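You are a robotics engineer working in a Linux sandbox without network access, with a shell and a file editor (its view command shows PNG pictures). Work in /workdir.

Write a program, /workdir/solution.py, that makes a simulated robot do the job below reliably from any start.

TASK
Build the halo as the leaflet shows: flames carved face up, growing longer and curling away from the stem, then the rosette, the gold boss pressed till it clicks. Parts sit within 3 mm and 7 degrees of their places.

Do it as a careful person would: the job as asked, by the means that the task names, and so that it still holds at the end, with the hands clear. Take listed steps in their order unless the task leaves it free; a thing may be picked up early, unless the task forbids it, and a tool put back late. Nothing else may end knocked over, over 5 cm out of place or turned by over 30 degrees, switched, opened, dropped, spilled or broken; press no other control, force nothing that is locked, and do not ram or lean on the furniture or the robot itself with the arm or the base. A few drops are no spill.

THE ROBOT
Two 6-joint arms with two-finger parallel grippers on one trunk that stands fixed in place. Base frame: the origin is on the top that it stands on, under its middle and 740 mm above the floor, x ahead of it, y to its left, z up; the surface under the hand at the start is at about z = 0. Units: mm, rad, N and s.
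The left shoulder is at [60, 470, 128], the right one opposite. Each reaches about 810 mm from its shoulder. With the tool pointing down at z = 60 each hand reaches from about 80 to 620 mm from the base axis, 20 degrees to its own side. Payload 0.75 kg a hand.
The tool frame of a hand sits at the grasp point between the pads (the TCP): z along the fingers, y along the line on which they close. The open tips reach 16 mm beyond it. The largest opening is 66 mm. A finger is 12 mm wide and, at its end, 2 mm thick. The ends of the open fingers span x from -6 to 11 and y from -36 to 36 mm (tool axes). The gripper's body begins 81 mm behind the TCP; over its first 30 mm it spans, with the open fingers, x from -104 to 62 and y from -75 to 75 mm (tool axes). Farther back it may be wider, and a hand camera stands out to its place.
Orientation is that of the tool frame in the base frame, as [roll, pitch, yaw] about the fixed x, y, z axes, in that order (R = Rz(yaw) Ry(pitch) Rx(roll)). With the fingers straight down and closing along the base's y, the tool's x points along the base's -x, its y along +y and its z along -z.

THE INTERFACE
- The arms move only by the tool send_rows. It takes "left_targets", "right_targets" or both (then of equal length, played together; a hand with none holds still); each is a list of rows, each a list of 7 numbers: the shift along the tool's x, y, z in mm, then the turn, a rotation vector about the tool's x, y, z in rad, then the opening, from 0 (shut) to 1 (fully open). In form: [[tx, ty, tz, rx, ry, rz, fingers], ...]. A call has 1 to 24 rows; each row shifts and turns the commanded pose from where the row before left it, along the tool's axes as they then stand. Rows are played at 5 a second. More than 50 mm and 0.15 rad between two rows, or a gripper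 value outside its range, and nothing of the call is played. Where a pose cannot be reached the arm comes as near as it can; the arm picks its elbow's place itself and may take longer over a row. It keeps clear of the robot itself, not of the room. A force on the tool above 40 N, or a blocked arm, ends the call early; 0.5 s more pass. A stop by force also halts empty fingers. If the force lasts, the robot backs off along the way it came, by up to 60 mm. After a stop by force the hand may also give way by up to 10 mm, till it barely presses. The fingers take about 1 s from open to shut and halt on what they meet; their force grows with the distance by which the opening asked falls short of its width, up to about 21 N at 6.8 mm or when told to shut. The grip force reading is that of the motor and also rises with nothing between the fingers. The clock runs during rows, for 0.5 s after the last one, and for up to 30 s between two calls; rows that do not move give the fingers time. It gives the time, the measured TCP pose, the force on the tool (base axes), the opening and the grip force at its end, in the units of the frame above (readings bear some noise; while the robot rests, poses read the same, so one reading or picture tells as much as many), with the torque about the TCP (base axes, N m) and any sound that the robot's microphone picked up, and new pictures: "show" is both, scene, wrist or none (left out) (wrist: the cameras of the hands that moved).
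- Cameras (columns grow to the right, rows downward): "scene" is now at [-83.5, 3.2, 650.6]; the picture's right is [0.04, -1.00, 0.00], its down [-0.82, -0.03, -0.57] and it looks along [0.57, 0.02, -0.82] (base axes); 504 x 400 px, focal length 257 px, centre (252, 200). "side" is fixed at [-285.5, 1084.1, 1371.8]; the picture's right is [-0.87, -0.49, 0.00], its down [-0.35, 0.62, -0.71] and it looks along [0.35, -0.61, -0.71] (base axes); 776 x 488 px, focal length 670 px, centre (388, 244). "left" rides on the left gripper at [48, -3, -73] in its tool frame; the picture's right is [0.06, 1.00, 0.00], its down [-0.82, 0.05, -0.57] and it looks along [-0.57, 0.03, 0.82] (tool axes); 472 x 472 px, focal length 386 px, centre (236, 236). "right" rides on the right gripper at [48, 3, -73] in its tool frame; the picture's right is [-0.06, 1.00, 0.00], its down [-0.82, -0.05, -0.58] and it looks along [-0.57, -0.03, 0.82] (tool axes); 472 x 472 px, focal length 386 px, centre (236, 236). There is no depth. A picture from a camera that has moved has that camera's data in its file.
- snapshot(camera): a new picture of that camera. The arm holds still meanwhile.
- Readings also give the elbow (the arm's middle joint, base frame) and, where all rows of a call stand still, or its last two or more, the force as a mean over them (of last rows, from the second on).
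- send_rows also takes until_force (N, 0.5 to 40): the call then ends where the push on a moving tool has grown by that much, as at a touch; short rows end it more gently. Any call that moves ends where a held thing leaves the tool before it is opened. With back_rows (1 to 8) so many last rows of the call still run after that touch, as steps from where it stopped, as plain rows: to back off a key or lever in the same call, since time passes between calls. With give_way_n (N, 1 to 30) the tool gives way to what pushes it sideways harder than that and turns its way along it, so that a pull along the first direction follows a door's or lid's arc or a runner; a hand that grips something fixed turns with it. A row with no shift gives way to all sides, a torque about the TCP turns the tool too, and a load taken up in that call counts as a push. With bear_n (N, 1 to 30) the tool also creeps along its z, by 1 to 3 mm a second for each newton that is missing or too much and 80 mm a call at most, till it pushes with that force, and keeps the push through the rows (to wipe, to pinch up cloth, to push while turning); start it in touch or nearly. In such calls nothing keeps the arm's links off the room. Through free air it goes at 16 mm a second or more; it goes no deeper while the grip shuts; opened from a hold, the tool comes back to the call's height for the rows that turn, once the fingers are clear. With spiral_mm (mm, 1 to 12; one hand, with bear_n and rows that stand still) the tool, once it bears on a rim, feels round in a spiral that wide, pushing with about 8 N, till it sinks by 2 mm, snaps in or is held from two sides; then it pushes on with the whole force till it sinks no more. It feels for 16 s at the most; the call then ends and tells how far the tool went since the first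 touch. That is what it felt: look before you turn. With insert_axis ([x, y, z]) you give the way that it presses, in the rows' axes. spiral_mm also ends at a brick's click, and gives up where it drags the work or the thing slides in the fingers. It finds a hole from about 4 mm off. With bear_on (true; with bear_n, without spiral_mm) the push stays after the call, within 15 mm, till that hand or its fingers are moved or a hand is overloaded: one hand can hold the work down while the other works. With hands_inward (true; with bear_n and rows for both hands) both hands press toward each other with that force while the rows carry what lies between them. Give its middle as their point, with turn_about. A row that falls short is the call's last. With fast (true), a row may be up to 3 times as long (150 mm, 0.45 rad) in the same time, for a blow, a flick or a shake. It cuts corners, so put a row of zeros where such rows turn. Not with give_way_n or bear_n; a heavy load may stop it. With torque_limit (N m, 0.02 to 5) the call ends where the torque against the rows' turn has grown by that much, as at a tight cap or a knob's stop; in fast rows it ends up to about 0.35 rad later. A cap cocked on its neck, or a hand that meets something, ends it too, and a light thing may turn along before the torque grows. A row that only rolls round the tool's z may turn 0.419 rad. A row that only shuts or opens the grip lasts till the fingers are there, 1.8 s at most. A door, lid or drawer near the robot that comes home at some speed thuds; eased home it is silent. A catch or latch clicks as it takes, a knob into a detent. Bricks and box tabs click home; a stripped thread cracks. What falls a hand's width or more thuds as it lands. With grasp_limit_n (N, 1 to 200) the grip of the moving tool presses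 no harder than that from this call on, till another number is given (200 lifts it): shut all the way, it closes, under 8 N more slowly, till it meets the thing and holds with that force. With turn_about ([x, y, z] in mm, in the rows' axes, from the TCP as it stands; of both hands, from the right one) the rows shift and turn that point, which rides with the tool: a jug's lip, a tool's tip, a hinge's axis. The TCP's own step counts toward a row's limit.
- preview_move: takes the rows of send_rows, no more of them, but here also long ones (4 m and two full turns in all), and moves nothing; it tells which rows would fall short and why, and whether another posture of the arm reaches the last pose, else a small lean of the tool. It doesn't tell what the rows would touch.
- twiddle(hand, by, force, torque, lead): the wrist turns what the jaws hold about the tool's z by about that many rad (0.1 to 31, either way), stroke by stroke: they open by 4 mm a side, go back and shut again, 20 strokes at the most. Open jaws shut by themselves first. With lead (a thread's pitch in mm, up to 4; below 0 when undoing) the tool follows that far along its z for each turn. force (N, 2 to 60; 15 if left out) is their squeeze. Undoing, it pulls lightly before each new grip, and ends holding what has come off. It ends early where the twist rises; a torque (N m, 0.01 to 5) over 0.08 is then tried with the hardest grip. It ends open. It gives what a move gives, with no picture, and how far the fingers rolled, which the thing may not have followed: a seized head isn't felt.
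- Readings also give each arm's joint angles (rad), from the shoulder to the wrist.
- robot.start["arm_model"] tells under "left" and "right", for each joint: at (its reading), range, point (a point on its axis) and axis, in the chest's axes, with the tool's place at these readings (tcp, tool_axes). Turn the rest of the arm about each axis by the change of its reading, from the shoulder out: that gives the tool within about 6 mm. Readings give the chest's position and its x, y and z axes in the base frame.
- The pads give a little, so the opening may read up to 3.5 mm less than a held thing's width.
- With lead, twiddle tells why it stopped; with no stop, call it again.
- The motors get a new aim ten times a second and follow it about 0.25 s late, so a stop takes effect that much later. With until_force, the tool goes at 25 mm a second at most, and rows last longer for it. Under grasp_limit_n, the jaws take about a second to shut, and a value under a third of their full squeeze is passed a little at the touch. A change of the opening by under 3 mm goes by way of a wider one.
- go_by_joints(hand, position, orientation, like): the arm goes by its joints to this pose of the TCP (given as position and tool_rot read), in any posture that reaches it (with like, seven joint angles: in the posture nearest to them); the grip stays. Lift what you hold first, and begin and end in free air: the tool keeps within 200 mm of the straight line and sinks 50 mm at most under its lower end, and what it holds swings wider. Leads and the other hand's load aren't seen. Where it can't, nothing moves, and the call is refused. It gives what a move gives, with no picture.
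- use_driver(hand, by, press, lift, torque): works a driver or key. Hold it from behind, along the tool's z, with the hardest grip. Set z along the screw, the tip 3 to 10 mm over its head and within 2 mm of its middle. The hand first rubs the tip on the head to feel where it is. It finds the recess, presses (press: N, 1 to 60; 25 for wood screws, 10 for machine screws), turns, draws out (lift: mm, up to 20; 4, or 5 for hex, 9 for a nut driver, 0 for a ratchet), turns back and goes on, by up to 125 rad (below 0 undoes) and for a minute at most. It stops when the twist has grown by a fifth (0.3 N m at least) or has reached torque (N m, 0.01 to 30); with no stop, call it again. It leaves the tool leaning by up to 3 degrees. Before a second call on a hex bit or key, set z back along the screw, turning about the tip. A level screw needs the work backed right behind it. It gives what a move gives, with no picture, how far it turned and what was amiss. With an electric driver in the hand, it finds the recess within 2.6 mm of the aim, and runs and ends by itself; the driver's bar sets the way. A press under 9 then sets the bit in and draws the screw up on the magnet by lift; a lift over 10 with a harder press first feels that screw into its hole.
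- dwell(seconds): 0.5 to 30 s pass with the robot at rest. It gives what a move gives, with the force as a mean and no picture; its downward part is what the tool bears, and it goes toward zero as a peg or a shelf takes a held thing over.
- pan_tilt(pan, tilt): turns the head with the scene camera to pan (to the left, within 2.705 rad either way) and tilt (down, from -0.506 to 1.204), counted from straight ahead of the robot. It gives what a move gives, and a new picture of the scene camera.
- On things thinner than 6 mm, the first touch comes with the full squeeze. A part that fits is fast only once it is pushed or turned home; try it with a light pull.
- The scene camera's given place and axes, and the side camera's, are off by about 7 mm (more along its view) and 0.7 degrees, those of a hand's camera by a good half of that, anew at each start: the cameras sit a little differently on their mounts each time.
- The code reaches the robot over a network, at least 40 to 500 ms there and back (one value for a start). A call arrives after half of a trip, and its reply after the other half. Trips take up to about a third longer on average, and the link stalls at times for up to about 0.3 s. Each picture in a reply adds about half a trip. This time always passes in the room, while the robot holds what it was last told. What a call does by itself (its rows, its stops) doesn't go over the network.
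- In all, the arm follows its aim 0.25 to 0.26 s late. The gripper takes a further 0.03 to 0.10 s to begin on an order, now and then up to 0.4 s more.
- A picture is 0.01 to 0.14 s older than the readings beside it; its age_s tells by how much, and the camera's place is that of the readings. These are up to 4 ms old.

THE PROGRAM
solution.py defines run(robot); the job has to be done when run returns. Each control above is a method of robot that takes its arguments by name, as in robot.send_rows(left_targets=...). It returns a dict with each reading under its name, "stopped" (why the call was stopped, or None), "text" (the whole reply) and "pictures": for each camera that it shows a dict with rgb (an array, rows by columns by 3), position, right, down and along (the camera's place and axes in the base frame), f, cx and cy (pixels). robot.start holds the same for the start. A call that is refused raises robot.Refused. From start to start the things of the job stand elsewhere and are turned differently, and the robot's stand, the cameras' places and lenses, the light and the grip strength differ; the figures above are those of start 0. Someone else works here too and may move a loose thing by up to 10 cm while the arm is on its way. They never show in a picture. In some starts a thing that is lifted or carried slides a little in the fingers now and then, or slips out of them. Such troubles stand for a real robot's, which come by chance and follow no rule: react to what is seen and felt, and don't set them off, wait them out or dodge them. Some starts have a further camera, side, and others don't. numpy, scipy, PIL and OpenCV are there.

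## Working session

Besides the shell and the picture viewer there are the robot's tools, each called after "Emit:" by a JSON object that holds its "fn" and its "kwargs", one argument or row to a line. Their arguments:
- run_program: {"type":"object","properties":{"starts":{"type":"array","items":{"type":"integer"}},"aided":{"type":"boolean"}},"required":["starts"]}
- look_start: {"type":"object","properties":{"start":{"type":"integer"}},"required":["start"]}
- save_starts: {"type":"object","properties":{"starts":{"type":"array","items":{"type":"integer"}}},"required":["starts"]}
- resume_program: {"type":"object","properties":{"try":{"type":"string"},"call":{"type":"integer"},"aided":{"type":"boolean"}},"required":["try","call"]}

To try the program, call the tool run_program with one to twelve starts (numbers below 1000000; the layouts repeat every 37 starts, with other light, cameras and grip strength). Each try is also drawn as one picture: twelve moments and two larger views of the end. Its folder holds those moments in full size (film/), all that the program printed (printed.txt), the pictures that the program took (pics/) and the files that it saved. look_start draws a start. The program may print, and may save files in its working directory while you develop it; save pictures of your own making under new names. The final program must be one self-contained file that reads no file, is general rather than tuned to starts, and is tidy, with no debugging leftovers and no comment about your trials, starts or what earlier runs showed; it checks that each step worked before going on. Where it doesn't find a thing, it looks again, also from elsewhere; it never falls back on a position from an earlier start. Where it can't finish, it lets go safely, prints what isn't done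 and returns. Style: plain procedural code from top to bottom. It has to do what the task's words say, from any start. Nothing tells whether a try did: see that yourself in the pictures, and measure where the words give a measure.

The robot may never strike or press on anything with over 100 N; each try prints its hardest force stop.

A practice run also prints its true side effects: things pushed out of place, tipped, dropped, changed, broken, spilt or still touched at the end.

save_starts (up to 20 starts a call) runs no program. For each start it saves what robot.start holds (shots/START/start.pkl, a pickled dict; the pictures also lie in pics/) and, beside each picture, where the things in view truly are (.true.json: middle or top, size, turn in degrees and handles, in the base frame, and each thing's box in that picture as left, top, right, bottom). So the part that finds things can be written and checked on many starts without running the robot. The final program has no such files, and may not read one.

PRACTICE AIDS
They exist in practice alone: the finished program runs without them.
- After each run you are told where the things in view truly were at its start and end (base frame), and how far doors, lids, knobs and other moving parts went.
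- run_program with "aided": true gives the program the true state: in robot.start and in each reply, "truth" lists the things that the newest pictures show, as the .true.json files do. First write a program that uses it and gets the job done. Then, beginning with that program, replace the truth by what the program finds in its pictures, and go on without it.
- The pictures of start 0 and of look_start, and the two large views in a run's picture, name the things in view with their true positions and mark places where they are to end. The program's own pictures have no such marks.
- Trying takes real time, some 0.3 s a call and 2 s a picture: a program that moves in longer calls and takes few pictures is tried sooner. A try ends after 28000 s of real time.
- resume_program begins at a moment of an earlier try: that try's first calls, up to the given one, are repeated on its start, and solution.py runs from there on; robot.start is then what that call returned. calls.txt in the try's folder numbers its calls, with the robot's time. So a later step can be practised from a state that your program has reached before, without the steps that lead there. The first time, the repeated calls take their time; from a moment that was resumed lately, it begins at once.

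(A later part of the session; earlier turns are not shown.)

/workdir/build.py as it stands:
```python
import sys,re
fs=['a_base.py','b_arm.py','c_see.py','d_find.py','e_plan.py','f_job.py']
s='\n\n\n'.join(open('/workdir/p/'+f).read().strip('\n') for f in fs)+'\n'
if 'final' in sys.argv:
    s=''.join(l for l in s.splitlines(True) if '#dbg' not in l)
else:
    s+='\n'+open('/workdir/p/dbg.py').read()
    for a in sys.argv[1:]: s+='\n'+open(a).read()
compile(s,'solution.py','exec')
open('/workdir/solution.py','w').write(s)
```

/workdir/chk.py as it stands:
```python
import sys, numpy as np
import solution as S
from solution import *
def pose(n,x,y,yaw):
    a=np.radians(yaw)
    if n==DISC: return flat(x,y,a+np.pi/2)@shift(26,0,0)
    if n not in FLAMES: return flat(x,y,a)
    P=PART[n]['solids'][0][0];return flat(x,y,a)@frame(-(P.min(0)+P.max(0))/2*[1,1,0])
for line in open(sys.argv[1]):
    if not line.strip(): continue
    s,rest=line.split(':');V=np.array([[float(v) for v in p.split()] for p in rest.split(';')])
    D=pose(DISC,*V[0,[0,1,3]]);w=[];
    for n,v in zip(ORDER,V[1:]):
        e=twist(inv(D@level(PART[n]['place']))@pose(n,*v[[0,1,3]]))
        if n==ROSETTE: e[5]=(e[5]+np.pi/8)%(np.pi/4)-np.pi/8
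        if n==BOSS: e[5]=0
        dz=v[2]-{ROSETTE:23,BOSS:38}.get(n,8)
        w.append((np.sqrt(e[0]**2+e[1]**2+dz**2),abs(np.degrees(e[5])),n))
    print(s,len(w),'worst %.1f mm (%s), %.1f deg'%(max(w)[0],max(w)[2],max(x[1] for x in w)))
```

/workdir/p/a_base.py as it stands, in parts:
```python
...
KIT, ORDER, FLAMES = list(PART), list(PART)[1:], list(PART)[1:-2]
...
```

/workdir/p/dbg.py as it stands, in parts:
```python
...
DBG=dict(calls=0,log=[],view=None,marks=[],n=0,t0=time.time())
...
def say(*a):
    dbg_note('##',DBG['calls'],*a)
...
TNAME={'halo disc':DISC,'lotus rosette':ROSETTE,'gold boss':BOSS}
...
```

Emit:
{"fn": "run_program", "kwargs": {
  "starts": [305,300,301,302,303,304,306,307,308,309,310,311]
}}

```text
start 305: the program ran to its end; ended at 1314 s after 377 calls; force stops 0; side effects: none; picture: runs/049_start305/film.png
truly, at the start (base frame, mm): halo disc middle [185.0, -23.0, 19.0], turned 82.0 degrees; crown flame middle [137.0, -314.0, 8.0], turned 121.0 degrees; left long flame middle [117.0, 306.0, 8.0], turned 116.0 degrees; right long flame middle [390.0, -32.0, 8.0], turned 1.0 degrees; left medium flame middle [431.0, 74.0, 8.0], turned 28.0 degrees; right medium flame middle [278.0, 149.0, 8.0], turned -126.0 degrees; left short flame middle [467.0, -419.0, 8.0], turned 67.0 degrees; right short flame middle [129.0, 186.0, 8.0], turned -44.0 degrees; left tiny flame middle [421.0, 331.0, 8.0], turned -51.0 degrees; right tiny flame middle [327.0, -240.0, 8.0], turned 94.0 degrees; lotus rosette middle [409.0, -250.0, 7.0], turned 86.0 degrees; gold boss middle [343.0, 81.0, 9.0], turned 86.0 degrees; lantern roof middle [365.0, 545.0, 32.0], turned -90.0 degrees; bud finial middle [240.0, 450.0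, 21.0], turned -90.0 degrees; battery candle middle [240.0, 650.0, 31.0], turned -90.0 degrees; lantern base middle [335.0, 790.0, 20.0], turned -90.0 degrees
truly, at the end (base frame, mm): halo disc middle [217.0, -19.0, 19.0], turned 36.0 degrees; crown flame middle [144.0, 82.0, 8.0], turned 125.0 degrees; left long flame middle [116.0, 35.0, 8.0], turned 161.0 degrees; right long flame middle [198.0, 94.0, 8.0], turned 90.0 degrees; left medium flame middle [119.0, -22.0, 8.0], turned -163.0 degrees; right medium flame middle [250.0, 72.0, 8.0], turned 54.0 degrees; left short flame middle [153.0, -62.0, 8.0], turned -127.0 degrees; right short flame middle [277.0, 28.0, 8.0], turned 18.0 degrees; left tiny flame middle [200.0, -72.0, 8.0], turned -90.0 degrees; right tiny flame middle [273.0, -20.0, 8.0], turned -18.0 degrees; lotus rosette middle [201.0, 2.0, 23.0], turned 126.0 degrees; gold boss middle [201.0, 2.0, 38.0], turned 52.0 degrees; bud finial middle [240.0, 450.0, 21.0], turned -90.0 degrees; lantern roof middle [365.0, 545.0, 32.0], turned -90.0 degrees; battery candle middle [240.0, 650.0, 31.0], turned -90.0 degrees; lantern base middle [335.0, 790.0, 20.0], turned -90.0 degrees
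The right tiny flame did not go in and is laid down again.
The halo is built and the boss has clicked.

start 300: the program ran to its end; ended at 1443 s after 418 calls; force stops 0; side effects: none; picture: runs/049_start300/film.png
truly, at the start (base frame, mm): halo disc middle [273.0, 39.0, 19.0], turned -90.0 degrees; crown flame middle [383.0, -257.0, 8.0], turned 104.0 degrees; left long flame middle [343.0, 178.0, 8.0], turned 29.0 degrees; right long flame middle [286.0, -246.0, 8.0], turned 141.0 degrees; left medium flame middle [472.0, 390.0, 8.0], turned -12.0 degrees; right medium flame middle [243.0, 235.0, 8.0], turned 78.0 degrees; left short flame middle [69.0, -279.0, 8.0], turned -113.0 degrees; right short flame middle [393.0, 312.0, 8.0], turned 126.0 degrees; left tiny flame middle [157.0, 249.0, 8.0], turned -47.0 degrees; right tiny flame middle [266.0, -91.0, 8.0], turned -92.0 degrees; lotus rosette middle [193.0, -114.0, 7.0], turned 19.0 degrees; gold boss middle [133.0, 46.0, 9.0], turned -29.0 degrees; lantern roof middle [315.0, 545.0, 32.0], turned -90.0 degrees; bud finial middle [190.0, 450.0, 21.0], turned -90.0 degrees; battery candle middle [190.0, 650.0, 31.0], turned -90.0 degrees; lantern leaflet middle [568.0, 790.0, 133.0], turned -90.0 degrees
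truly, at the end (base frame, mm): halo disc middle [177.0, -14.0, 19.0], turned -72.0 degrees; crown flame middle [294.0, 25.0, 8.0], turned 19.0 degrees; left long flame middle [258.0, 67.0, 8.0], turned 55.0 degrees; right long flame middle [290.0, -30.0, 8.0], turned -17.0 degrees; left medium flame middle [202.0, 80.0, 8.0], turned 91.0 degrees; right medium flame middle [254.0, -74.0, 8.0], turned -53.0 degrees; left short flame middle [155.0, 59.0, 8.0], turned 126.0 degrees; right short flame middle [203.0, -86.0, 8.0], turned -89.0 degrees; left tiny flame middle [131.0, 18.0, 8.0], turned 162.0 degrees; right tiny flame middle [159.0, -67.0, 8.0], turned -125.0 degrees; lotus rosette middle [202.0, -6.0, 23.0], turned 64.0 degrees; gold boss middle [201.0, -6.0, 38.0], turned -109.0 degrees; lantern roof middle [315.0, 545.0, 32.0], turned -90.0 degrees; bud finial middle [190.0, 450.0, 21.0], turned -90.0 degrees; battery candle middle [190.0, 650.0, 31.0], turned -90.0 degrees; lantern base middle [285.0, 790.0, 20.0], turned -90.0 degrees
The halo is built and the boss has clicked.

start 301: the program ran to its end; ended at 1193 s after 375 calls; force stops 0; side effects: none; picture: runs/049_start301/film.png
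truly, at the start (base frame, mm): halo disc middle [319.0, -10.0, 19.0], turned -90.0 degrees; crown flame middle [443.0, -141.0, 8.0], turned -166.0 degrees; left long flame middle [389.0, 144.0, 8.0], turned -36.0 degrees; right long flame middle [263.0, -394.0, 8.0], turned 9.0 degrees; left medium flame middle [467.0, 277.0, 8.0], turned 147.0 degrees; right medium flame middle [336.0, -132.0, 8.0], turned -78.0 degrees; left short flame middle [408.0, -227.0, 8.0], turned -90.0 degrees; right short flame middle [256.0, 113.0, 8.0], turned 105.0 degrees; left tiny flame middle [345.0, 350.0, 8.0], turned -119.0 degrees; right tiny flame middle [160.0, -104.0, 8.0], turned 22.0 degrees; lotus rosette middle [328.0, -233.0, 7.0], turned -62.0 degrees; gold boss middle [471.0, 96.0, 9.0], turned 167.0 degrees; lantern roof middle [365.0, 545.0, 32.0], turned -90.0 degrees; bud finial middle [240.0, 450.0, 21.0], turned -90.0 degrees; battery candle middle [240.0, 650.0, 31.0], turned -90.0 degrees; lantern base middle [335.0, 790.0, 20.0], turned -90.0 degrees
truly, at the end (base frame, mm): halo disc middle [222.0, -10.0, 19.0], turned 71.0 degrees; crown flame middle [105.0, 30.0, 8.0], turned 162.0 degrees; left long flame middle [109.0, -25.0, 8.0], turned -162.0 degrees; right long flame middle [142.0, 71.0, 8.0], turned 125.0 degrees; left medium flame middle [145.0, -69.0, 8.0], turned -126.0 degrees; right medium flame middle [197.0, 84.0, 8.0], turned 89.0 degrees; left short flame middle [195.0, -82.0, 8.0], turned -90.0 degrees; right short flame middle [245.0, 63.0, 8.0], turned 53.0 degrees; left tiny flame middle [239.0, -63.0, 8.0], turned -56.0 degrees; right tiny flame middle [269.0, 21.0, 8.0], turned 16.0 degrees; lotus rosette middle [198.0,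 -1.0, 23.0], turned -19.0 degrees; gold boss middle [198.0, -1.0, 38.0], turned 139.0 degrees; bud finial middle [240.0, 450.0, 21.0], turned -90.0 degrees; lantern roof middle [365.0, 545.0, 32.0], turned -90.0 degrees; battery candle middle [240.0, 650.0, 31.0], turned -90.0 degrees; lantern base middle [335.0, 790.0, 20.0], turned -90.0 degrees
The left medium flame has slipped out of the fingers.
The halo is built and the boss has clicked.

start 302: the program ran to its end; ended at 1605 s after 513 calls; force stops 0; side effects: none; picture: runs/049_start302/film.png
truly, at the start (base frame, mm): halo disc middle [363.0, -49.0, 19.0], turned 136.0 degrees; crown flame middle [446.0, -379.0, 8.0], turned -19.0 degrees; left long flame middle [385.0, 171.0, 8.0], turned -90.0 degrees; right long flame middle [600.0, -271.0, 8.0], turned -9.0 degrees; left medium flame middle [406.0, 271.0, 8.0], turned -154.0 degrees; right medium flame middle [188.0, 79.0, 8.0], turned -169.0 degrees; left short flame middle [191.0, -340.0, 8.0], turned 67.0 degrees; right short flame middle [204.0, 346.0, 8.0], turned 7.0 degrees; left tiny flame middle [88.0, 146.0, 8.0], turned 170.0 degrees; right tiny flame middle [99.0, -229.0, 8.0], turned 170.0 degrees; lotus rosette middle [176.0, -107.0, 7.0], turned -143.0 degrees; gold boss middle [491.0, 298.0, 9.0], turned -177.0 degrees; lantern roof middle [365.0, 545.0, 32.0], turned -90.0 degrees; bud finial middle [240.0, 450.0, 21.0], turned -90.0 degrees; battery candle middle [240.0, 650.0, 31.0], turned -90.0 degrees; lantern leaflet middle [619.0, 790.0, 133.0], turned -90.0 degrees
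truly, at the end (base frame, mm): halo disc middle [180.0, -7.0, 19.0], turned -72.0 degrees; crown flame middle [297.0, 33.0, 8.0], turned 19.0 degrees; left long flame middle [261.0, 74.0, 8.0], turned 55.0 degrees; right long flame middle [293.0, -22.0, 8.0], turned -17.0 degrees; left medium flame middle [206.0, 88.0, 8.0], turned 91.0 degrees; right medium flame middle [257.0, -66.0, 8.0], turned -54.0 degrees; left short flame middle [158.0, 67.0, 8.0], turned 126.0 degrees; right short flame middle [206.0, -78.0, 8.0], turned -90.0 degrees; left tiny flame middle [133.0, 26.0, 8.0], turned 162.0 degrees; right tiny flame middle [162.0, -60.0, 8.0], turned -126.0 degrees; lotus rosette middle [204.0, 2.0, 23.0], turned -116.0 degrees; gold boss middle [204.0, 2.0, 38.0], turned 144.0 degrees; bud finial middle [240.0, 450.0, 21.0], turned -90.0 degrees; lantern roof middle [365.0, 545.0, 32.0], turned -90.0 degrees; battery candle middle [240.0, 650.0, 31.0], turned -90.0 degrees; lantern base middle [335.0, 790.0, 20.0], turned -90.0 degrees
The left short flame did not go in and is laid down again.
The halo is built and the boss has clicked.

start 303: the program ran to its end; ended at 1433 s after 427 calls; force stops 0; side effects: none; picture: runs/049_start303/film.png
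truly, at the start (base frame, mm): halo disc middle [332.0, 51.0, 19.0], turned -87.0 degrees; crown flame middle [163.0, -38.0, 8.0], turned -141.0 degrees; left long flame middle [214.0, 286.0, 8.0], turned 171.0 degrees; right long flame middle [328.0, -159.0, 8.0], turned 101.0 degrees; left medium flame middle [455.0, 397.0, 8.0], turned -177.0 degrees; right medium flame middle [101.0, 71.0, 8.0], turned -69.0 degrees; left short flame middle [419.0, -357.0, 8.0], turned -171.0 degrees; right short flame middle [221.0, 392.0, 8.0], turned -165.0 degrees; left tiny flame middle [347.0, 217.0, 8.0], turned -47.0 degrees; right tiny flame middle [167.0, -189.0, 8.0], turned 166.0 degrees; lotus rosette middle [317.0, -307.0, 7.0], turned 11.0 degrees; gold boss middle [163.0, 114.0, 9.0], turned 92.0 degrees; halo leaflet middle [576.0, -44.0, 133.0], turned -91.0 degrees
truly, at the end (base frame, mm): halo disc middle [219.0, 11.0, 19.0], turned 141.0 degrees; crown flame middle [141.0, -86.0, 8.0], turned -128.0 degrees; left long flame middle [194.0, -101.0, 8.0], turned -92.0 degrees; right long flame middle [115.0, -37.0, 8.0], turned -165.0 degrees; left medium flame middle [248.0, -82.0, 8.0], turned -56.0 degrees; right medium flame middle [122.0, 19.0, 8.0], turned 159.0 degrees; left short flame middle [277.0, -39.0, 8.0], turned -21.0 degrees; right short flame middle [157.0, 57.0, 8.0], turned 123.0 degrees; left tiny flame middle [275.0, 9.0, 8.0], turned 16.0 degrees; right tiny flame middle [205.0, 65.0, 8.0], turned 88.0 degrees; lotus rosette middle [203.0, -10.0, 23.0], turned 52.0 degrees; gold boss middle [202.0, -9.0, 38.0], turned 24.0 degrees; bud finial middle [248.0, 428.0, 21.0], turned -78.0 degrees; lantern roof middle [365.0, 545.0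, 32.0], turned -90.0 degrees; battery candle middle [240.0, 650.0, 31.0], turned -90.0 degrees; lantern base middle [335.0, 790.0, 20.0], turned -90.0 degrees
The left medium flame has slipped out of the fingers.
The right short flame has slipped out of the fingers.
The halo is built and the boss has clicked.

start 304: the program ran to its end; ended at 1395 s after 412 calls; force stops 0; side effects: none; picture: runs/049_start304/film.png
truly, at the start (base frame, mm): halo disc middle [174.0, -110.0, 19.0], turned -162.0 degrees; crown flame middle [549.0, -287.0, 8.0], turned -35.0 degrees; left long flame middle [421.0, 44.0, 8.0], turned 169.0 degrees; right long flame middle [326.0, -245.0, 8.0], turned -174.0 degrees; left medium flame middle [281.0, 125.0, 8.0], turned -25.0 degrees; right medium flame middle [375.0, -51.0, 8.0], turned -32.0 degrees; left short flame middle [235.0, -277.0, 8.0], turned 8.0 degrees; right short flame middle [386.0, 220.0, 8.0], turned -128.0 degrees; left tiny flame middle [509.0, 302.0, 8.0], turned -125.0 degrees; right tiny flame middle [263.0, -351.0, 8.0], turned -46.0 degrees; lotus rosette middle [431.0, -154.0, 7.0], turned 150.0 degrees; gold boss middle [189.0, 77.0, 9.0], turned -105.0 degrees; lantern roof middle [365.0, 545.0, 32.0], turned -90.0 degrees; bud finial middle [240.0, 450.0, 21.0], turned -90.0 degrees; battery candle middle [240.0, 650.0, 31.0], turned -90.0 degrees; lantern base middle [335.0, 790.0, 20.0], turned -90.0 degrees
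truly, at the end (base frame, mm): halo disc middle [217.0, -26.0, 19.0], turned 32.0 degrees; crown flame middle [152.0, 80.0, 8.0], turned 121.0 degrees; left long flame middle [121.0, 35.0, 8.0], turned 157.0 degrees; right long flame middle [207.0, 88.0, 8.0], turned 86.0 degrees; left medium flame middle [120.0, -22.0, 8.0], turned -167.0 degrees; right medium flame middle [258.0, 63.0, 8.0], turned 50.0 degrees; left short flame middle [151.0, -64.0, 8.0], turned -130.0 degrees; right short flame middle [281.0, 17.0, 8.0], turned 14.0 degrees; left tiny flame middle [197.0, -78.0, 8.0], turned -94.0 degrees; right tiny flame middle [273.0, -31.0, 8.0], turned -22.0 degrees; lotus rosette middle [204.0, -4.0, 23.0], turned 167.0 degrees; gold boss middle [204.0, -4.0, 38.0], turned 168.0 degrees; bud finial middle [240.0, 450.0, 21.0], turned -90.0 degrees; lantern roof middle [365.0, 545.0, 32.0], turned -90.0 degrees; battery candle middle [240.0, 650.0, 31.0], turned -90.0 degrees; lantern base middle [335.0, 790.0, 20.0], turned -90.0 degrees
The crown flame did not go in and is laid down again.
The left short flame did not go in and is laid down again.
The halo is built and the boss has clicked.

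start 306: the program ran to its end; ended at 1345 s after 397 calls; force stops 0; side effects: none; picture: runs/049_start306/film.png
truly, at the start (base frame, mm): halo disc middle [322.0, 62.0, 19.0], turned -102.0 degrees; crown flame middle [419.0, -426.0, 8.0], turned 176.0 degrees; left long flame middle [159.0, 82.0, 8.0], turned -109.0 degrees; right long flame middle [384.0, -144.0, 8.0], turned 104.0 degrees; left medium flame middle [302.0, 247.0, 8.0], turned 173.0 degrees; right medium flame middle [170.0, 215.0, 8.0], turned -178.0 degrees; left short flame middle [395.0, -321.0, 8.0], turned 97.0 degrees; right short flame middle [157.0, 311.0, 8.0], turned -68.0 degrees; left tiny flame middle [568.0, 238.0, 8.0], turned -158.0 degrees; right tiny flame middle [300.0, -187.0, 8.0], turned -41.0 degrees; lotus rosette middle [317.0, -325.0, 7.0], turned -69.0 degrees; gold boss middle [216.0, -131.0, 9.0], turned -126.0 degrees; halo leaflet middle [552.0, -60.0, 133.0], turned -86.0 degrees
truly, at the end (base frame, mm): halo disc middle [200.0, -23.0, 19.0], turned -38.0 degrees; crown flame middle [277.0, 74.0, 8.0], turned 52.0 degrees; left long flame middle [224.0, 89.0, 8.0], turned 88.0 degrees; right long flame middle [303.0, 26.0, 8.0], turned 15.0 degrees; left medium flame middle [170.0, 70.0, 8.0], turned 124.0 degrees; right medium flame middle [297.0, -31.0, 8.0], turned -21.0 degrees; left short flame middle [141.0, 27.0, 8.0], turned 160.0 degrees; right short flame middle [261.0, -69.0, 8.0], turned -57.0 degrees; left tiny flame middle [144.0, -22.0, 8.0], turned -164.0 degrees; right tiny flame middle [214.0, -77.0, 8.0], turned -92.0 degrees; lotus rosette middle [216.0, -3.0, 23.0], turned -40.0 degrees; gold boss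 middle [216.0, -2.0, 38.0], turned -114.0 degrees; bud finial middle [240.0, 450.0, 21.0], turned -90.0 degrees; lantern roof middle [365.0, 545.0, 32.0], turned -90.0 degrees; battery candle middle [240.0, 650.0, 31.0], turned -90.0 degrees; lantern base middle [335.0, 790.0, 20.0], turned -90.0 degrees
The right medium flame did not go in and is laid down again.
The halo is built and the boss has clicked.

start 307: the program ran to its end; ended at 1335 s after 414 calls; force stops 0; side effects: none; picture: runs/049_start307/film.png
truly, at the start (base frame, mm): halo disc middle [390.0, -2.0, 19.0], turned -102.0 degrees; crown flame middle [292.0, -476.0, 8.0], turned 174.0 degrees; left long flame middle [385.0, 183.0, 8.0], turned 135.0 degrees; right long flame middle [148.0, -67.0, 8.0], turned -35.0 degrees; left medium flame middle [572.0, 267.0, 8.0], turned -45.0 degrees; right medium flame middle [364.0, 373.0, 8.0], turned 175.0 degrees; left short flame middle [350.0, -192.0, 8.0], turned -100.0 degrees; right short flame middle [487.0, 326.0, 8.0], turned -82.0 degrees; left tiny flame middle [362.0, 303.0, 8.0], turned 89.0 degrees; right tiny flame middle [250.0, -146.0, 8.0], turned 63.0 degrees; lotus rosette middle [81.0, -213.0, 7.0], turned 144.0 degrees; gold boss middle [239.0, 98.0, 9.0], turned -104.0 degrees; halo leaflet middle [609.0, -7.0, 133.0], turned -90.0 degrees
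truly, at the end (base frame, mm): halo disc middle [195.0, -28.0, 19.0], turned -4.0 degrees; crown flame middle [203.0, 96.0, 8.0], turned 86.0 degrees; left long flame middle [151.0, 78.0, 8.0], turned 122.0 degrees; right long flame middle [252.0, 71.0, 8.0], turned 51.0 degrees; left medium flame middle [117.0, 32.0, 8.0], turned 158.0 degrees; right medium flame middle [279.0, 21.0, 8.0], turned 14.0 degrees; left short flame middle [118.0, -20.0, 8.0], turned -166.0 degrees; right short flame middle [271.0, -30.0, 8.0], turned -22.0 degrees; left tiny flame middle [148.0, -59.0, 8.0], turned -130.0 degrees; right tiny flame middle [237.0, -64.0, 8.0], turned -58.0 degrees; lotus rosette middle [196.0, -2.0, 23.0], turned 132.0 degrees; gold boss middle [196.0, -2.0, 38.0], turned -173.0 degrees; bud finial middle [240.0, 450.0, 21.0], turned -90.0 degrees; lantern roof middle [365.0, 545.0, 32.0], turned -90.0 degrees; battery candle middle [240.0, 650.0, 31.0], turned -90.0 degrees; lantern base middle [335.0, 790.0, 20.0], turned -90.0 degrees
The halo is built and the boss has clicked.

start 308: the program ran to its end; ended at 1749 s after 472 calls; force stops 1, the hardest at 40 N; side effects: none; picture: runs/049_start308/film.png
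truly, at the start (base frame, mm): halo disc middle [334.0, -51.0, 19.0], turned -29.0 degrees; crown flame middle [196.0, -348.0, 8.0], turned 9.0 degrees; left long flame middle [119.0, 67.0, 8.0], turned 148.0 degrees; right long flame middle [131.0, -55.0, 8.0], turned 44.0 degrees; left medium flame middle [288.0, 156.0, 8.0], turned 100.0 degrees; right medium flame middle [225.0, 237.0, 8.0], turned -10.0 degrees; left short flame middle [33.0, -108.0, 8.0], turned -169.0 degrees; right short flame middle [126.0, 198.0, 8.0], turned -15.0 degrees; left tiny flame middle [513.0, 249.0, 8.0], turned -20.0 degrees; right tiny flame middle [184.0, -168.0, 8.0], turned -24.0 degrees; lotus rosette middle [310.0, -270.0, 7.0], turned -40.0 degrees; gold boss middle [388.0, 106.0, 9.0], turned 50.0 degrees; halo leaflet middle [569.0, -60.0, 133.0], turned -90.0 degrees; bud finial middle [190.0, 400.0, 21.0], turned -90.0 degrees
truly, at the end (base frame, mm): halo disc middle [185.0, -9.0, 19.0], turned -74.0 degrees; crown flame middle [304.0, 25.0, 8.0], turned 16.0 degrees; left long flame middle [269.0, 68.0, 8.0], turned 52.0 degrees; right long flame middle [297.0, -30.0, 8.0], turned -20.0 degrees; left medium flame middle [214.0, 84.0, 8.0], turned 88.0 degrees; right medium flame middle [259.0, -72.0, 8.0], turned -56.0 degrees; left short flame middle [166.0, 65.0, 8.0], turned 124.0 degrees; right short flame middle [208.0, -82.0, 8.0], turned -92.0 degrees; left tiny flame middle [140.0, 25.0, 8.0], turned 160.0 degrees; right tiny flame middle [164.0, -62.0, 8.0], turned -128.0 degrees; lotus rosette middle [210.0, -2.0, 23.0], turned 17.0 degrees; gold boss middle [210.0, -2.0, 38.0], turned 38.0 degrees; lantern roof middle [315.0, 495.0, 32.0],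 turned -90.0 degrees; bud finial middle [190.0, 400.0, 21.0], turned -90.0 degrees; battery candle middle [190.0, 600.0, 31.0], turned -90.0 degrees; lantern base middle [285.0, 740.0, 20.0], turned -90.0 degrees
The right long flame has slipped out of the fingers.
The right long flame has slipped out of the fingers.
The right short flame did not go in and is laid down again.
The right short flame did not go in and is laid down again.
The halo is built and the boss has clicked.

start 309: the program ran to its end; ended at 1301 s after 393 calls; force stops 0; side effects: none; picture: runs/049_start309/film.png
truly, at the start (base frame, mm): halo disc middle [262.0, 15.0, 19.0], turned 105.0 degrees; crown flame middle [152.0, -141.0, 8.0], turned -145.0 degrees; left long flame middle [227.0, 353.0, 8.0], turned -130.0 degrees; right long flame middle [303.0, -187.0, 8.0], turned -97.0 degrees; left medium flame middle [389.0, 216.0, 8.0], turned 137.0 degrees; right medium flame middle [173.0, 166.0, 8.0], turned -33.0 degrees; left short flame middle [370.0, -407.0, 8.0], turned 168.0 degrees; right short flame middle [297.0, 213.0, 8.0], turned 138.0 degrees; left tiny flame middle [515.0, 280.0, 8.0], turned 31.0 degrees; right tiny flame middle [558.0, -292.0, 8.0], turned -163.0 degrees; lotus rosette middle [420.0, -215.0, 7.0], turned 168.0 degrees; gold boss middle [445.0, 297.0, 9.0], turned -110.0 degrees; lantern roof middle [365.0, 545.0, 32.0], turned -90.0 degrees; bud finial middle [240.0, 450.0, 21.0], turned -90.0 degrees; battery candle middle [240.0, 650.0, 31.0], turned -90.0 degrees; lantern base middle [335.0, 790.0, 20.0], turned -90.0 degrees
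truly, at the end (base frame, mm): halo disc middle [181.0, -16.0, 19.0], turned -70.0 degrees; crown flame middle [298.0, 27.0, 8.0], turned 21.0 degrees; left long flame middle [260.0, 67.0, 8.0], turned 57.0 degrees; right long flame middle [295.0, -28.0, 8.0], turned -15.0 degrees; left medium flame middle [204.0, 78.0, 8.0], turned 92.0 degrees; right medium flame middle [261.0, -73.0, 8.0], turned -51.0 degrees; left short flame middle [157.0, 56.0, 8.0], turned 128.0 degrees; right short flame middle [210.0, -87.0, 8.0], turned -87.0 degrees; left tiny flame middle [134.0, 14.0, 8.0], turned 164.0 degrees; right tiny flame middle [165.0, -70.0, 8.0], turned -124.0 degrees; lotus rosette middle [205.0, -7.0, 23.0], turned -161.0 degrees; gold boss middle [206.0, -7.0, 38.0], turned -151.0 degrees; bud finial middle [240.0, 450.0, 21.0], turned -90.0 degrees; lantern roof middle [365.0, 545.0, 32.0], turned -90.0 degrees; battery candle middle [240.0, 650.0, 31.0], turned -90.0 degrees; lantern base middle [335.0, 790.0, 20.0], turned -90.0 degrees
The halo is built and the boss has clicked.

start 310: the program ran to its end; ended at 1529 s after 482 calls; force stops 0; side effects: none; picture: runs/049_start310/film.png
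truly, at the start (base frame, mm): halo disc middle [215.0, 74.0, 19.0], turned -71.0 degrees; crown flame middle [183.0, -369.0, 8.0], turned -154.0 degrees; left long flame middle [397.0, 105.0, 8.0], turned -131.0 degrees; right long flame middle [536.0, -310.0, 8.0], turned -168.0 degrees; left medium flame middle [328.0, 267.0, 8.0], turned 82.0 degrees; right medium flame middle [425.0, -13.0, 8.0], turned -110.0 degrees; left short flame middle [346.0, -274.0, 8.0], turned 18.0 degrees; right short flame middle [462.0, 384.0, 8.0], turned 51.0 degrees; left tiny flame middle [267.0, 357.0, 8.0], turned 110.0 degrees; right tiny flame middle [290.0, -183.0, 8.0], turned 106.0 degrees; lotus rosette middle [418.0, -168.0, 7.0], turned -43.0 degrees; gold boss middle [410.0, 196.0, 9.0], turned -35.0 degrees; halo leaflet middle [619.0, -10.0, 133.0], turned -90.0 degrees
truly, at the end (base frame, mm): halo disc middle [188.0, -13.0, 19.0], turned -75.0 degrees; crown flame middle [308.0, 20.0, 8.0], turned 16.0 degrees; left long flame middle [273.0, 63.0, 8.0], turned 52.0 degrees; right long flame middle [300.0, -35.0, 8.0], turned -21.0 degrees; left medium flame middle [219.0, 79.0, 8.0], turned 88.0 degrees; right medium flame middle [262.0, -77.0, 8.0], turned -57.0 degrees; left short flame middle [170.0, 61.0, 8.0], turned 123.0 degrees; right short flame middle [211.0, -87.0, 8.0], turned -93.0 degrees; left tiny flame middle [144.0, 21.0, 8.0], turned 159.0 degrees; right tiny flame middle [167.0, -65.0, 8.0], turned -129.0 degrees; lotus rosette middle [213.0, -6.0, 23.0], turned 15.0 degrees; gold boss middle [213.0, -6.0, 38.0], turned -54.0 degrees; bud finial middle [240.0, 450.0, 21.0], turned -90.0 degrees; lantern roof middle [365.0, 545.0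, 32.0], turned -90.0 degrees; battery candle middle [240.0, 650.0, 31.0], turned -90.0 degrees; lantern base middle [335.0, 790.0, 20.0], turned -90.0 degrees
The crown flame has slipped out of the fingers.
The right long flame has slipped out of the fingers.
The left medium flame has slipped out of the fingers.
The right medium flame has slipped out of the fingers.
The right medium flame has slipped out of the fingers.
The right short flame did not go in and is laid down again.
The halo is built and the boss has clicked.

start 311: the program ran to its end; ended at 1315 s after 401 calls; force stops 0; side effects: none; picture: runs/049_start311/film.png
truly, at the start (base frame, mm): halo disc middle [187.0, 5.0, 19.0], turned 172.0 degrees; crown flame middle [323.0, -442.0, 8.0], turned -98.0 degrees; left long flame middle [333.0, 330.0, 8.0], turned -132.0 degrees; right long flame middle [380.0, -35.0, 8.0], turned -121.0 degrees; left medium flame middle [364.0, 120.0, 8.0], turned -68.0 degrees; right medium flame middle [76.0, 211.0, 8.0], turned -177.0 degrees; left short flame middle [327.0, -193.0, 8.0], turned -68.0 degrees; right short flame middle [452.0, 384.0, 8.0], turned -98.0 degrees; left tiny flame middle [239.0, 173.0, 8.0], turned 81.0 degrees; right tiny flame middle [235.0, -136.0, 8.0], turned -167.0 degrees; lotus rosette middle [431.0, -306.0, 7.0], turned -113.0 degrees; gold boss middle [187.0, 384.0, 9.0], turned -151.0 degrees; halo leaflet middle [552.0, 7.0, 133.0], turned -90.0 degrees
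truly, at the end (base frame, mm): halo disc middle [215.0, -27.0, 19.0], turned 37.0 degrees; crown flame middle [141.0, 73.0, 8.0], turned 126.0 degrees; left long flame middle [113.0, 26.0, 8.0], turned 162.0 degrees; right long flame middle [195.0, 86.0, 8.0], turned 90.0 degrees; left medium flame middle [118.0, -31.0, 8.0], turned -162.0 degrees; right medium flame middle [247.0, 65.0, 8.0], turned 55.0 degrees; left short flame middle [152.0, -70.0, 8.0], turned -125.0 degrees; right short flame middle [275.0, 21.0, 8.0], turned 19.0 degrees; left tiny flame middle [199.0, -80.0, 8.0], turned -89.0 degrees; right tiny flame middle [271.0, -27.0, 8.0], turned -18.0 degrees; lotus rosette middle [199.0, -6.0, 23.0], turned -98.0 degrees; gold boss middle [200.0, -6.0, 38.0], turned 119.0 degrees; lantern roof middle [315.0, 545.0, 32.0], turned -90.0 degrees; bud finial middle [190.0, 450.0, 21.0], turned -90.0 degrees; battery candle middle [190.0, 650.0, 31.0], turned -90.0 degrees; lantern base middle [285.0, 790.0, 20.0], turned -90.0 degrees
The right tiny flame did not go in and is laid down again.
The halo is built and the boss has clicked.
```

```bash
cd /workdir && cat > end049.txt <<'EOF'
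305: 217 -19 19 36;144 82 8 125;116 35 8 161;198 94 8 90;119 -22 8 -163;250 72 8 54;153 -62 8 -127;277 28 8 18;200 -72 8 -90;273 -20 8 -18;201 2 23 126;201 2 38 52
300: 177 -14 19 -72;294 25 8 19;258 67 8 55;290 -30 8 -17;202 80 8 91;254 -74 8 -53;155 59 8 126;203 -86 8 -89;131 18 8 162;159 -67 8 -125;202 -6 23 64;201 -6 38 -109
301: 222 -10 19 71;105 30 8 162;109 -25 8 -162;142 71 8 125;145 -69 8 -126;197 84 8 89;195 -82 8 -90;245 63 8 53;239 -63 8 -56;269 21 8 16;198 -1 23 -19;198 -1 38 139
302: 180 -7 19 -72;297 33 8 19;261 74 8 55;293 -22 8 -17;206 88 8 91;257 -66 8 -54;158 67 8 126;206 -78 8 -90;133 26 8 162;162 -60 8 -126;204 2 23 -116;204 2 38 144
303: 219 11 19 141;141 -86 8 -128;194 -101 8 -92;115 -37 8 -165;248 -82 8 -56;122 19 8 159;277 -39 8 -21;157 57 8 123;275 9 8 16;205 65 8 88;203 -10 23 52;202 -9 38 24
304: 217 -26 19 32;152 80 8 121;121 35 8 157;207 88 8 86;120 -22 8 -167;258 63 8 50;151 -64 8 -130;281 17 8 14;197 -78 8 -94;273 -31 8 -22;204 -4 23 167;204 -4 38 168
306: 200 -23 19 -38;277 74 8 52;224 89 8 88;303 26 8 15;170 70 8 124;297 -31 8 -21;141 27 8 160;261 -69 8 -57;144 -22 8 -164;214 -77 8 -92;216 -3 23 -40;216 -2 38 -114
307: 195 -28 19 -4;203 96 8 86;151 78 8 122;252 71 8 51;117 32 8 158;279 21 8 14;118 -20 8 -166;271 -30 8 -22;148 -59 8 -130;237 -64 8 -58;196 -2 23 132;196 -2 38 -173
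308: 185 -9 19 -74;304 25 8 16;269 68 8 52;297 -30 8 -20;214 84 8 88;259 -72 8 -56;166 65 8 124;208 -82 8 -92;140 25 8 160;164 -62 8 -128;210 -2 23 17;210 -2 38 38
309: 181 -16 19 -70;298 27 8 21;260 67 8 57;295 -28 8 -15;204 78 8 92;261 -73 8 -51;157 56 8 128;210 -87 8 -87;134 14 8 164;165 -70 8 -124;205 -7 23 -161;206 -7 38 -151
310: 188 -13 19 -75;308 20 8 16;273 63 8 52;300 -35 8 -21;219 79 8 88;262 -77 8 -57;170 61 8 123;211 -87 8 -93;144 21 8 159;167 -65 8 -129;213 -6 23 15;213 -6 38 -54
311: 215 -27 19 37;141 73 8 126;113 26 8 162;195 86 8 90;118 -31 8 -162;247 65 8 55;152 -70 8 -125;275 21 8 19;199 -80 8 -89;271 -27 8 -18;199 -6 23 -98;200 -6 38 119
EOF
python3 chk.py end049.txt; python3 build.py
```

```text
305 11 worst 1.1 mm (left tiny flame), 1.0 deg
300 11 worst 1.4 mm (left medium flame), 1.0 deg
301 11 worst 0.8 mm (crown flame), 1.0 deg
302 11 worst 1.5 mm (crown flame), 1.0 deg
303 11 worst 0.9 mm (right short flame), 1.0 deg
304 11 worst 1.6 mm (left long flame), 1.0 deg
306 11 worst 1.2 mm (left long flame), 2.0 deg
307 11 worst 1.4 mm (right short flame), 1.0 deg
308 11 worst 1.0 mm (left medium flame), 1.0 deg
309 11 worst 1.1 mm (left short flame), 1.0 deg
310 11 worst 1.0 mm (left short flame), 1.0 deg
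311 11 worst 1.5 mm (left long flame), 1.0 deg
```

View /workdir/runs/049_start303/film.png

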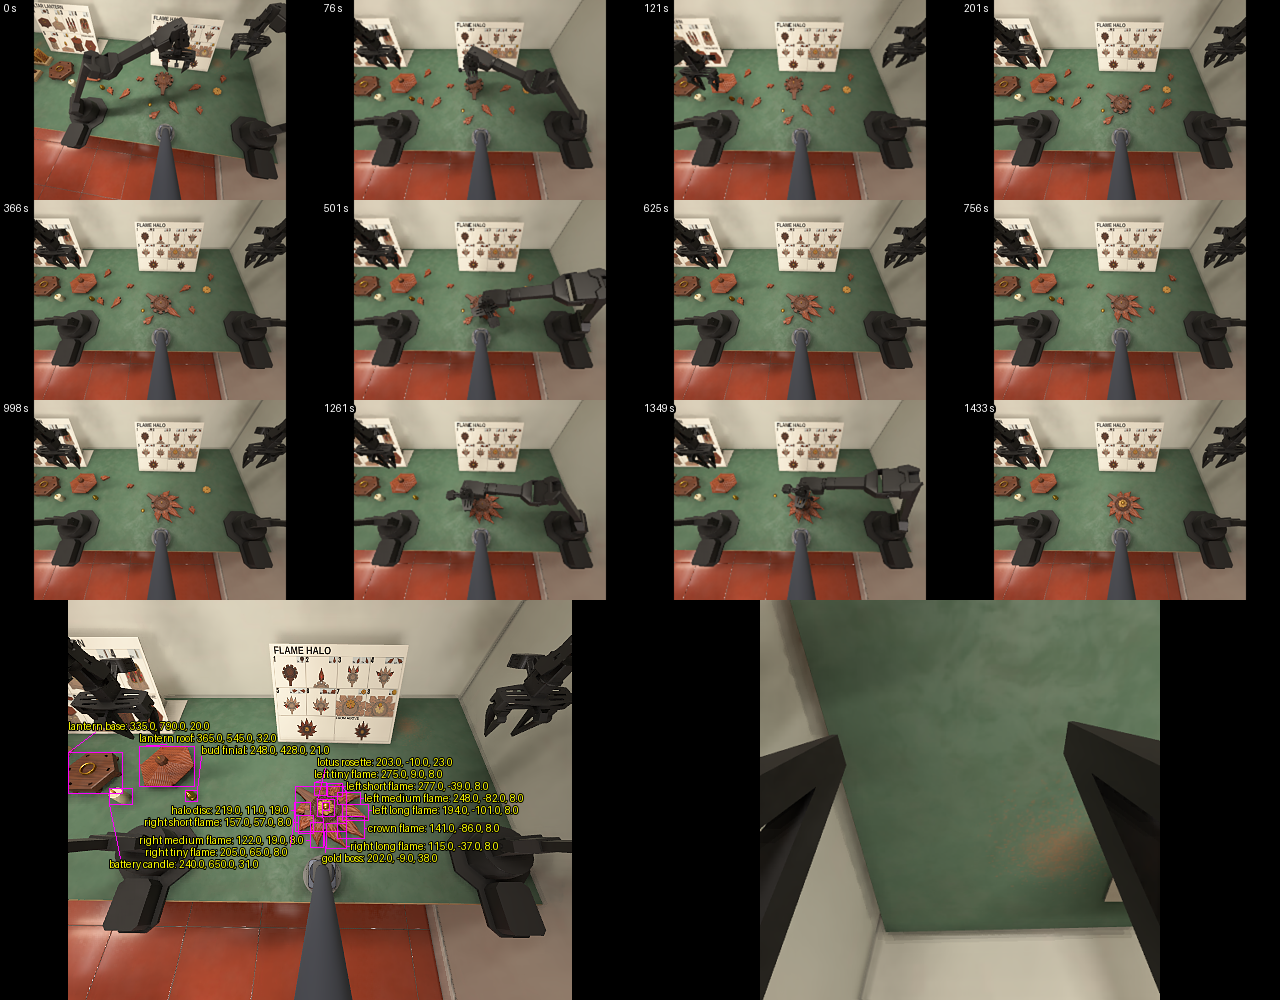

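```bash
cd /workdir && grep -H "TRUE MOVED" runs/0[3-4]*/log.txt | cut -c1-150 | tail; ls -d runs/*start7 runs/*start44 runs/*start81 runs/*start118 runs/*start155 2>/dev/null | tr '\n' ' '
cat > eF.py <<'EOF'
_truth=dbg_truth
def dbg_truth(r):
    for t in r.get('truth',[]):
        old=DBG.get('truth',{}).get(t['name'])
        if TNAME.get(t['name'],t['name']) not in KIT and old and norm(np.subtract(t['centre'],old['centre']))>1: say('BYSTANDER',t['name'],old['centre'],t['centre'],t['yaw'],t['size'] if 'size' in t else '')
    _truth(r)
EOF
python3 build.py eF.py
```

```text
runs/031_start34/log.txt:## 378 TRUE MOVED halo leaflet 17 [557.0, -99.0, 133.0] [551.0, -83.0, 133.0]
runs/031_start35/log.txt:## 374 TRUE MOVED lantern roof 61 [365.0, 345.0, 32.0] [376.0, 405.0, 32.0]
runs/028_start7 runs/038_start118 runs/039_start118 runs/041_start118 
```

Emit:
{"fn": "run_program", "kwargs": {
  "starts": [303,308],
  "aided": true
}}

```text
start 303: the program ran to its end; ended at 1365 s after 412 calls; force stops 0; side effects: none; picture: runs/050_start303/film.png
truly, at the start (base frame, mm): halo disc middle [332.0, 51.0, 19.0], turned -87.0 degrees; crown flame middle [163.0, -38.0, 8.0], turned -141.0 degrees; left long flame middle [214.0, 286.0, 8.0], turned 171.0 degrees; right long flame middle [328.0, -159.0, 8.0], turned 101.0 degrees; left medium flame middle [455.0, 397.0, 8.0], turned -177.0 degrees; right medium flame middle [101.0, 71.0, 8.0], turned -69.0 degrees; left short flame middle [419.0, -357.0, 8.0], turned -171.0 degrees; right short flame middle [221.0, 392.0, 8.0], turned -165.0 degrees; left tiny flame middle [347.0, 217.0, 8.0], turned -47.0 degrees; right tiny flame middle [167.0, -189.0, 8.0], turned 166.0 degrees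; lotus rosette middle [317.0, -307.0, 7.0], turned 11.0 degrees; gold boss middle [163.0, 114.0, 9.0], turned 92.0 degrees; halo leaflet middle [576.0, -44.0, 133.0], turned -91.0 degrees
truly, at the end (base frame, mm): halo disc middle [230.0, 22.0, 19.0], turned 142.0 degrees; crown flame middle [153.0, -76.0, 8.0], turned -128.0 degrees; left long flame middle [207.0, -90.0, 8.0], turned -92.0 degrees; right long flame middle [127.0, -28.0, 8.0], turned -165.0 degrees; left medium flame middle [260.0, -71.0, 8.0], turned -56.0 degrees; right medium flame middle [132.0, 29.0, 8.0], turned 159.0 degrees; left short flame middle [289.0, -27.0, 8.0], turned -20.0 degrees; right short flame middle [168.0, 67.0, 8.0], turned 124.0 degrees; left tiny flame middle [286.0, 21.0, 8.0], turned 17.0 degrees; right tiny flame middle [215.0, 76.0, 8.0], turned 89.0 degrees; lotus rosette middle [214.0, 1.0, 23.0], turned 52.0 degrees; gold boss middle [214.0, 1.0, 38.0], turned 86.0 degrees; bud finial middle [240.0, 450.0, 21.0], turned -90.0 degrees; lantern roof middle [365.0, 545.0, 32.0], turned -90.0 degrees; battery candle middle [240.0, 650.0, 31.0], turned -90.0 degrees; lantern base middle [335.0, 790.0, 20.0], turned -90.0 degrees
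The left short flame did not go in and is laid down again.
The halo is built and the boss has clicked.

start 308: the program ran to its end; ended at 1478 s after 394 calls; force stops 0; side effects: none; picture: runs/050_start308/film.png
truly, at the start (base frame, mm): halo disc middle [334.0, -51.0, 19.0], turned -29.0 degrees; crown flame middle [196.0, -348.0, 8.0], turned 9.0 degrees; left long flame middle [119.0, 67.0, 8.0], turned 148.0 degrees; right long flame middle [131.0, -55.0, 8.0], turned 44.0 degrees; left medium flame middle [288.0, 156.0, 8.0], turned 100.0 degrees; right medium flame middle [225.0, 237.0, 8.0], turned -10.0 degrees; left short flame middle [33.0, -108.0, 8.0], turned -169.0 degrees; right short flame middle [126.0, 198.0, 8.0], turned -15.0 degrees; left tiny flame middle [513.0, 249.0, 8.0], turned -20.0 degrees; right tiny flame middle [184.0, -168.0, 8.0], turned -24.0 degrees; lotus rosette middle [310.0, -270.0, 7.0], turned -40.0 degrees; gold boss middle [388.0, 106.0, 9.0], turned 50.0 degrees; halo leaflet middle [569.0, -60.0, 133.0], turned -90.0 degrees; bud finial middle [190.0, 400.0, 21.0], turned -90.0 degrees
truly, at the end (base frame, mm): halo disc middle [177.0, -3.0, 19.0], turned -74.0 degrees; crown flame middle [297.0, 31.0, 8.0], turned 15.0 degrees; left long flame middle [262.0, 74.0, 8.0], turned 52.0 degrees; right long flame middle [290.0, -24.0, 8.0], turned -21.0 degrees; left medium flame middle [207.0, 90.0, 8.0], turned 88.0 degrees; right medium flame middle [252.0, -66.0, 8.0], turned -57.0 degrees; left short flame middle [159.0, 72.0, 8.0], turned 124.0 degrees; right short flame middle [201.0, -76.0, 8.0], turned -91.0 degrees; left tiny flame middle [133.0, 31.0, 8.0], turned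 160.0 degrees; right tiny flame middle [157.0, -55.0, 8.0], turned -127.0 degrees; lotus rosette middle [202.0, 4.0, 23.0], turned 15.0 degrees; gold boss middle [202.0, 5.0, 38.0], turned 39.0 degrees; lantern roof middle [315.0, 495.0, 32.0], turned -90.0 degrees; bud finial middle [190.0, 400.0, 21.0], turned -90.0 degrees; battery candle middle [190.0, 600.0, 31.0], turned -90.0 degrees; lantern base middle [285.0, 740.0, 20.0], turned -90.0 degrees
The halo is built and the boss has clicked.
```

```bash
cd /workdir && cat > /tmp/m1.py <<'EOF'
import glob,cv2,numpy as np,sys
d=sys.argv[1];x0,y0,x1,y1=map(int,sys.argv[2:6]);z=float(sys.argv[6]);per=int(sys.argv[7])
T=[]
for f in sorted(glob.glob(d+'/pics/*_scene.png'))[1:]:
    im=cv2.resize(cv2.imread(f)[y0:y1,x0:x1],None,fx=z,fy=z,interpolation=cv2.INTER_CUBIC);cv2.putText(im,f.split('/')[-1][:3],(2,14),0,.5,(255,255,255),1);T.append(im)
while len(T)%per: T.append(0*T[0])
cv2.imwrite('/tmp/m.png',np.vstack([np.hstack(T[i:i+per]) for i in range(0,len(T),per)]))
EOF
python3 /tmp/m1.py runs/049_start303 85 160 185 230 2 6
```

```text
(no output)
```

View /tmp/m.png

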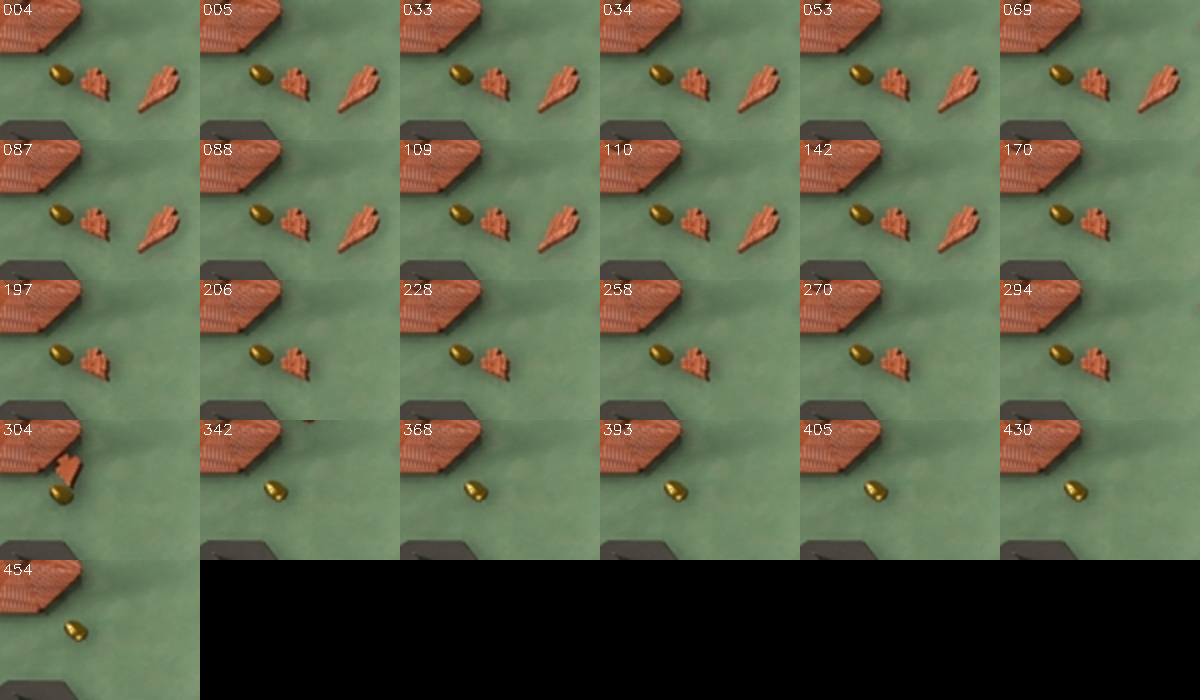

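```bash
cd /workdir && cat > /tmp/m2.py <<'EOF'
import glob,cv2,numpy as np,sys
d=sys.argv[1];a,b=int(sys.argv[2]),int(sys.argv[3]);w=int(sys.argv[4]);per=int(sys.argv[5])
T=[]
for f in sorted(glob.glob(d+'/pics/*.png')):
    n=f.split('/')[-1]
    if a<=int(n[:3])<=b:
        im=cv2.resize(cv2.imread(f),(w,w),interpolation=cv2.INTER_AREA);cv2.putText(im,n[:5],(2,14),0,.5,(255,255,255),1);T.append(im)
while len(T)%per: T.append(0*T[0])
cv2.imwrite('/tmp/m.png',np.vstack([np.hstack(T[i:i+per]) for i in range(0,len(T),per)]))
EOF
python3 /tmp/m2.py runs/049_start303 295 342 200 6
```

```text
(no output)
```

View /tmp/m.png

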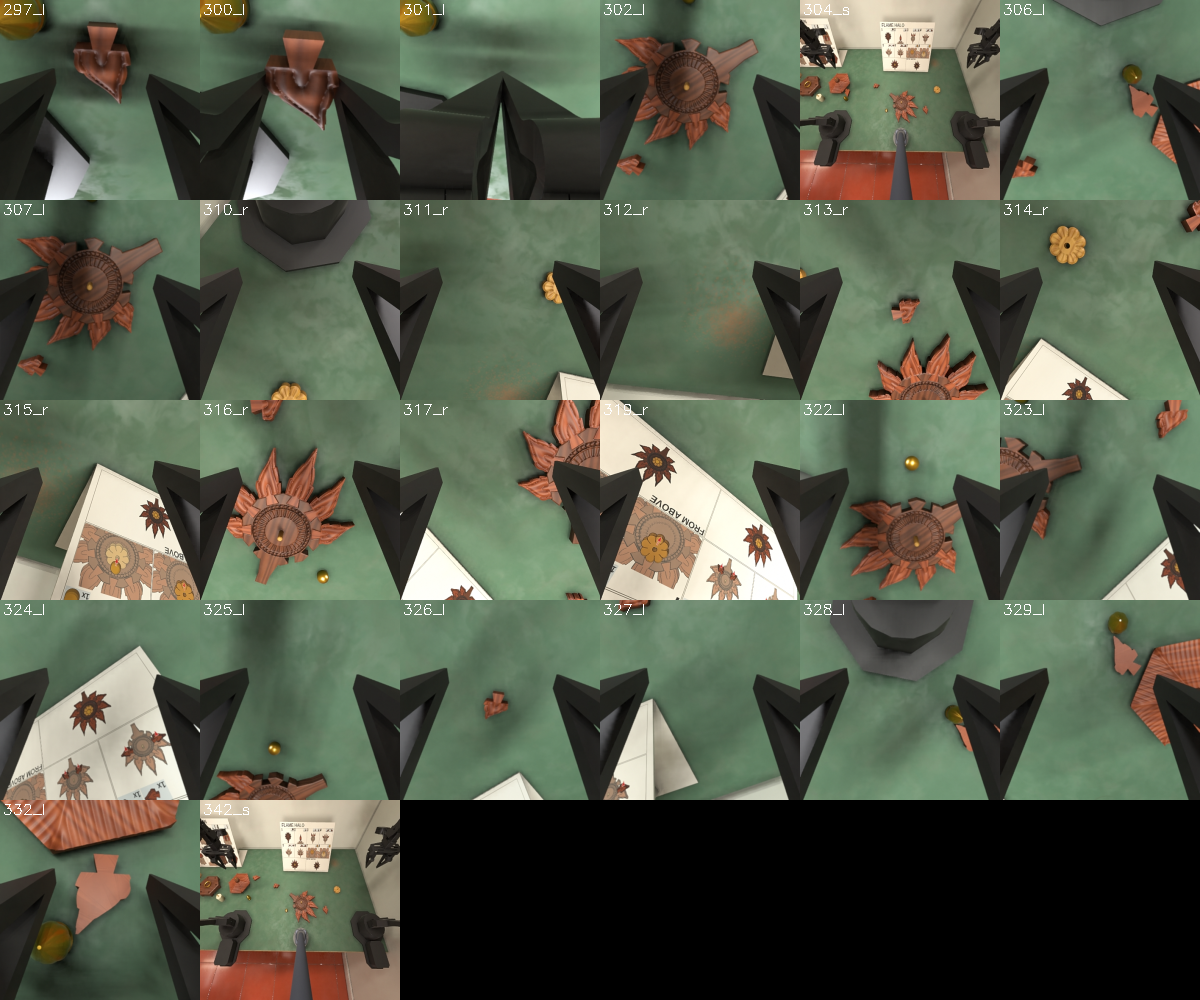

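```bash
cd /workdir && python3 /tmp/m1.py runs/049_start308 150 150 370 300 1.1 5
```

```text
(no output)
```

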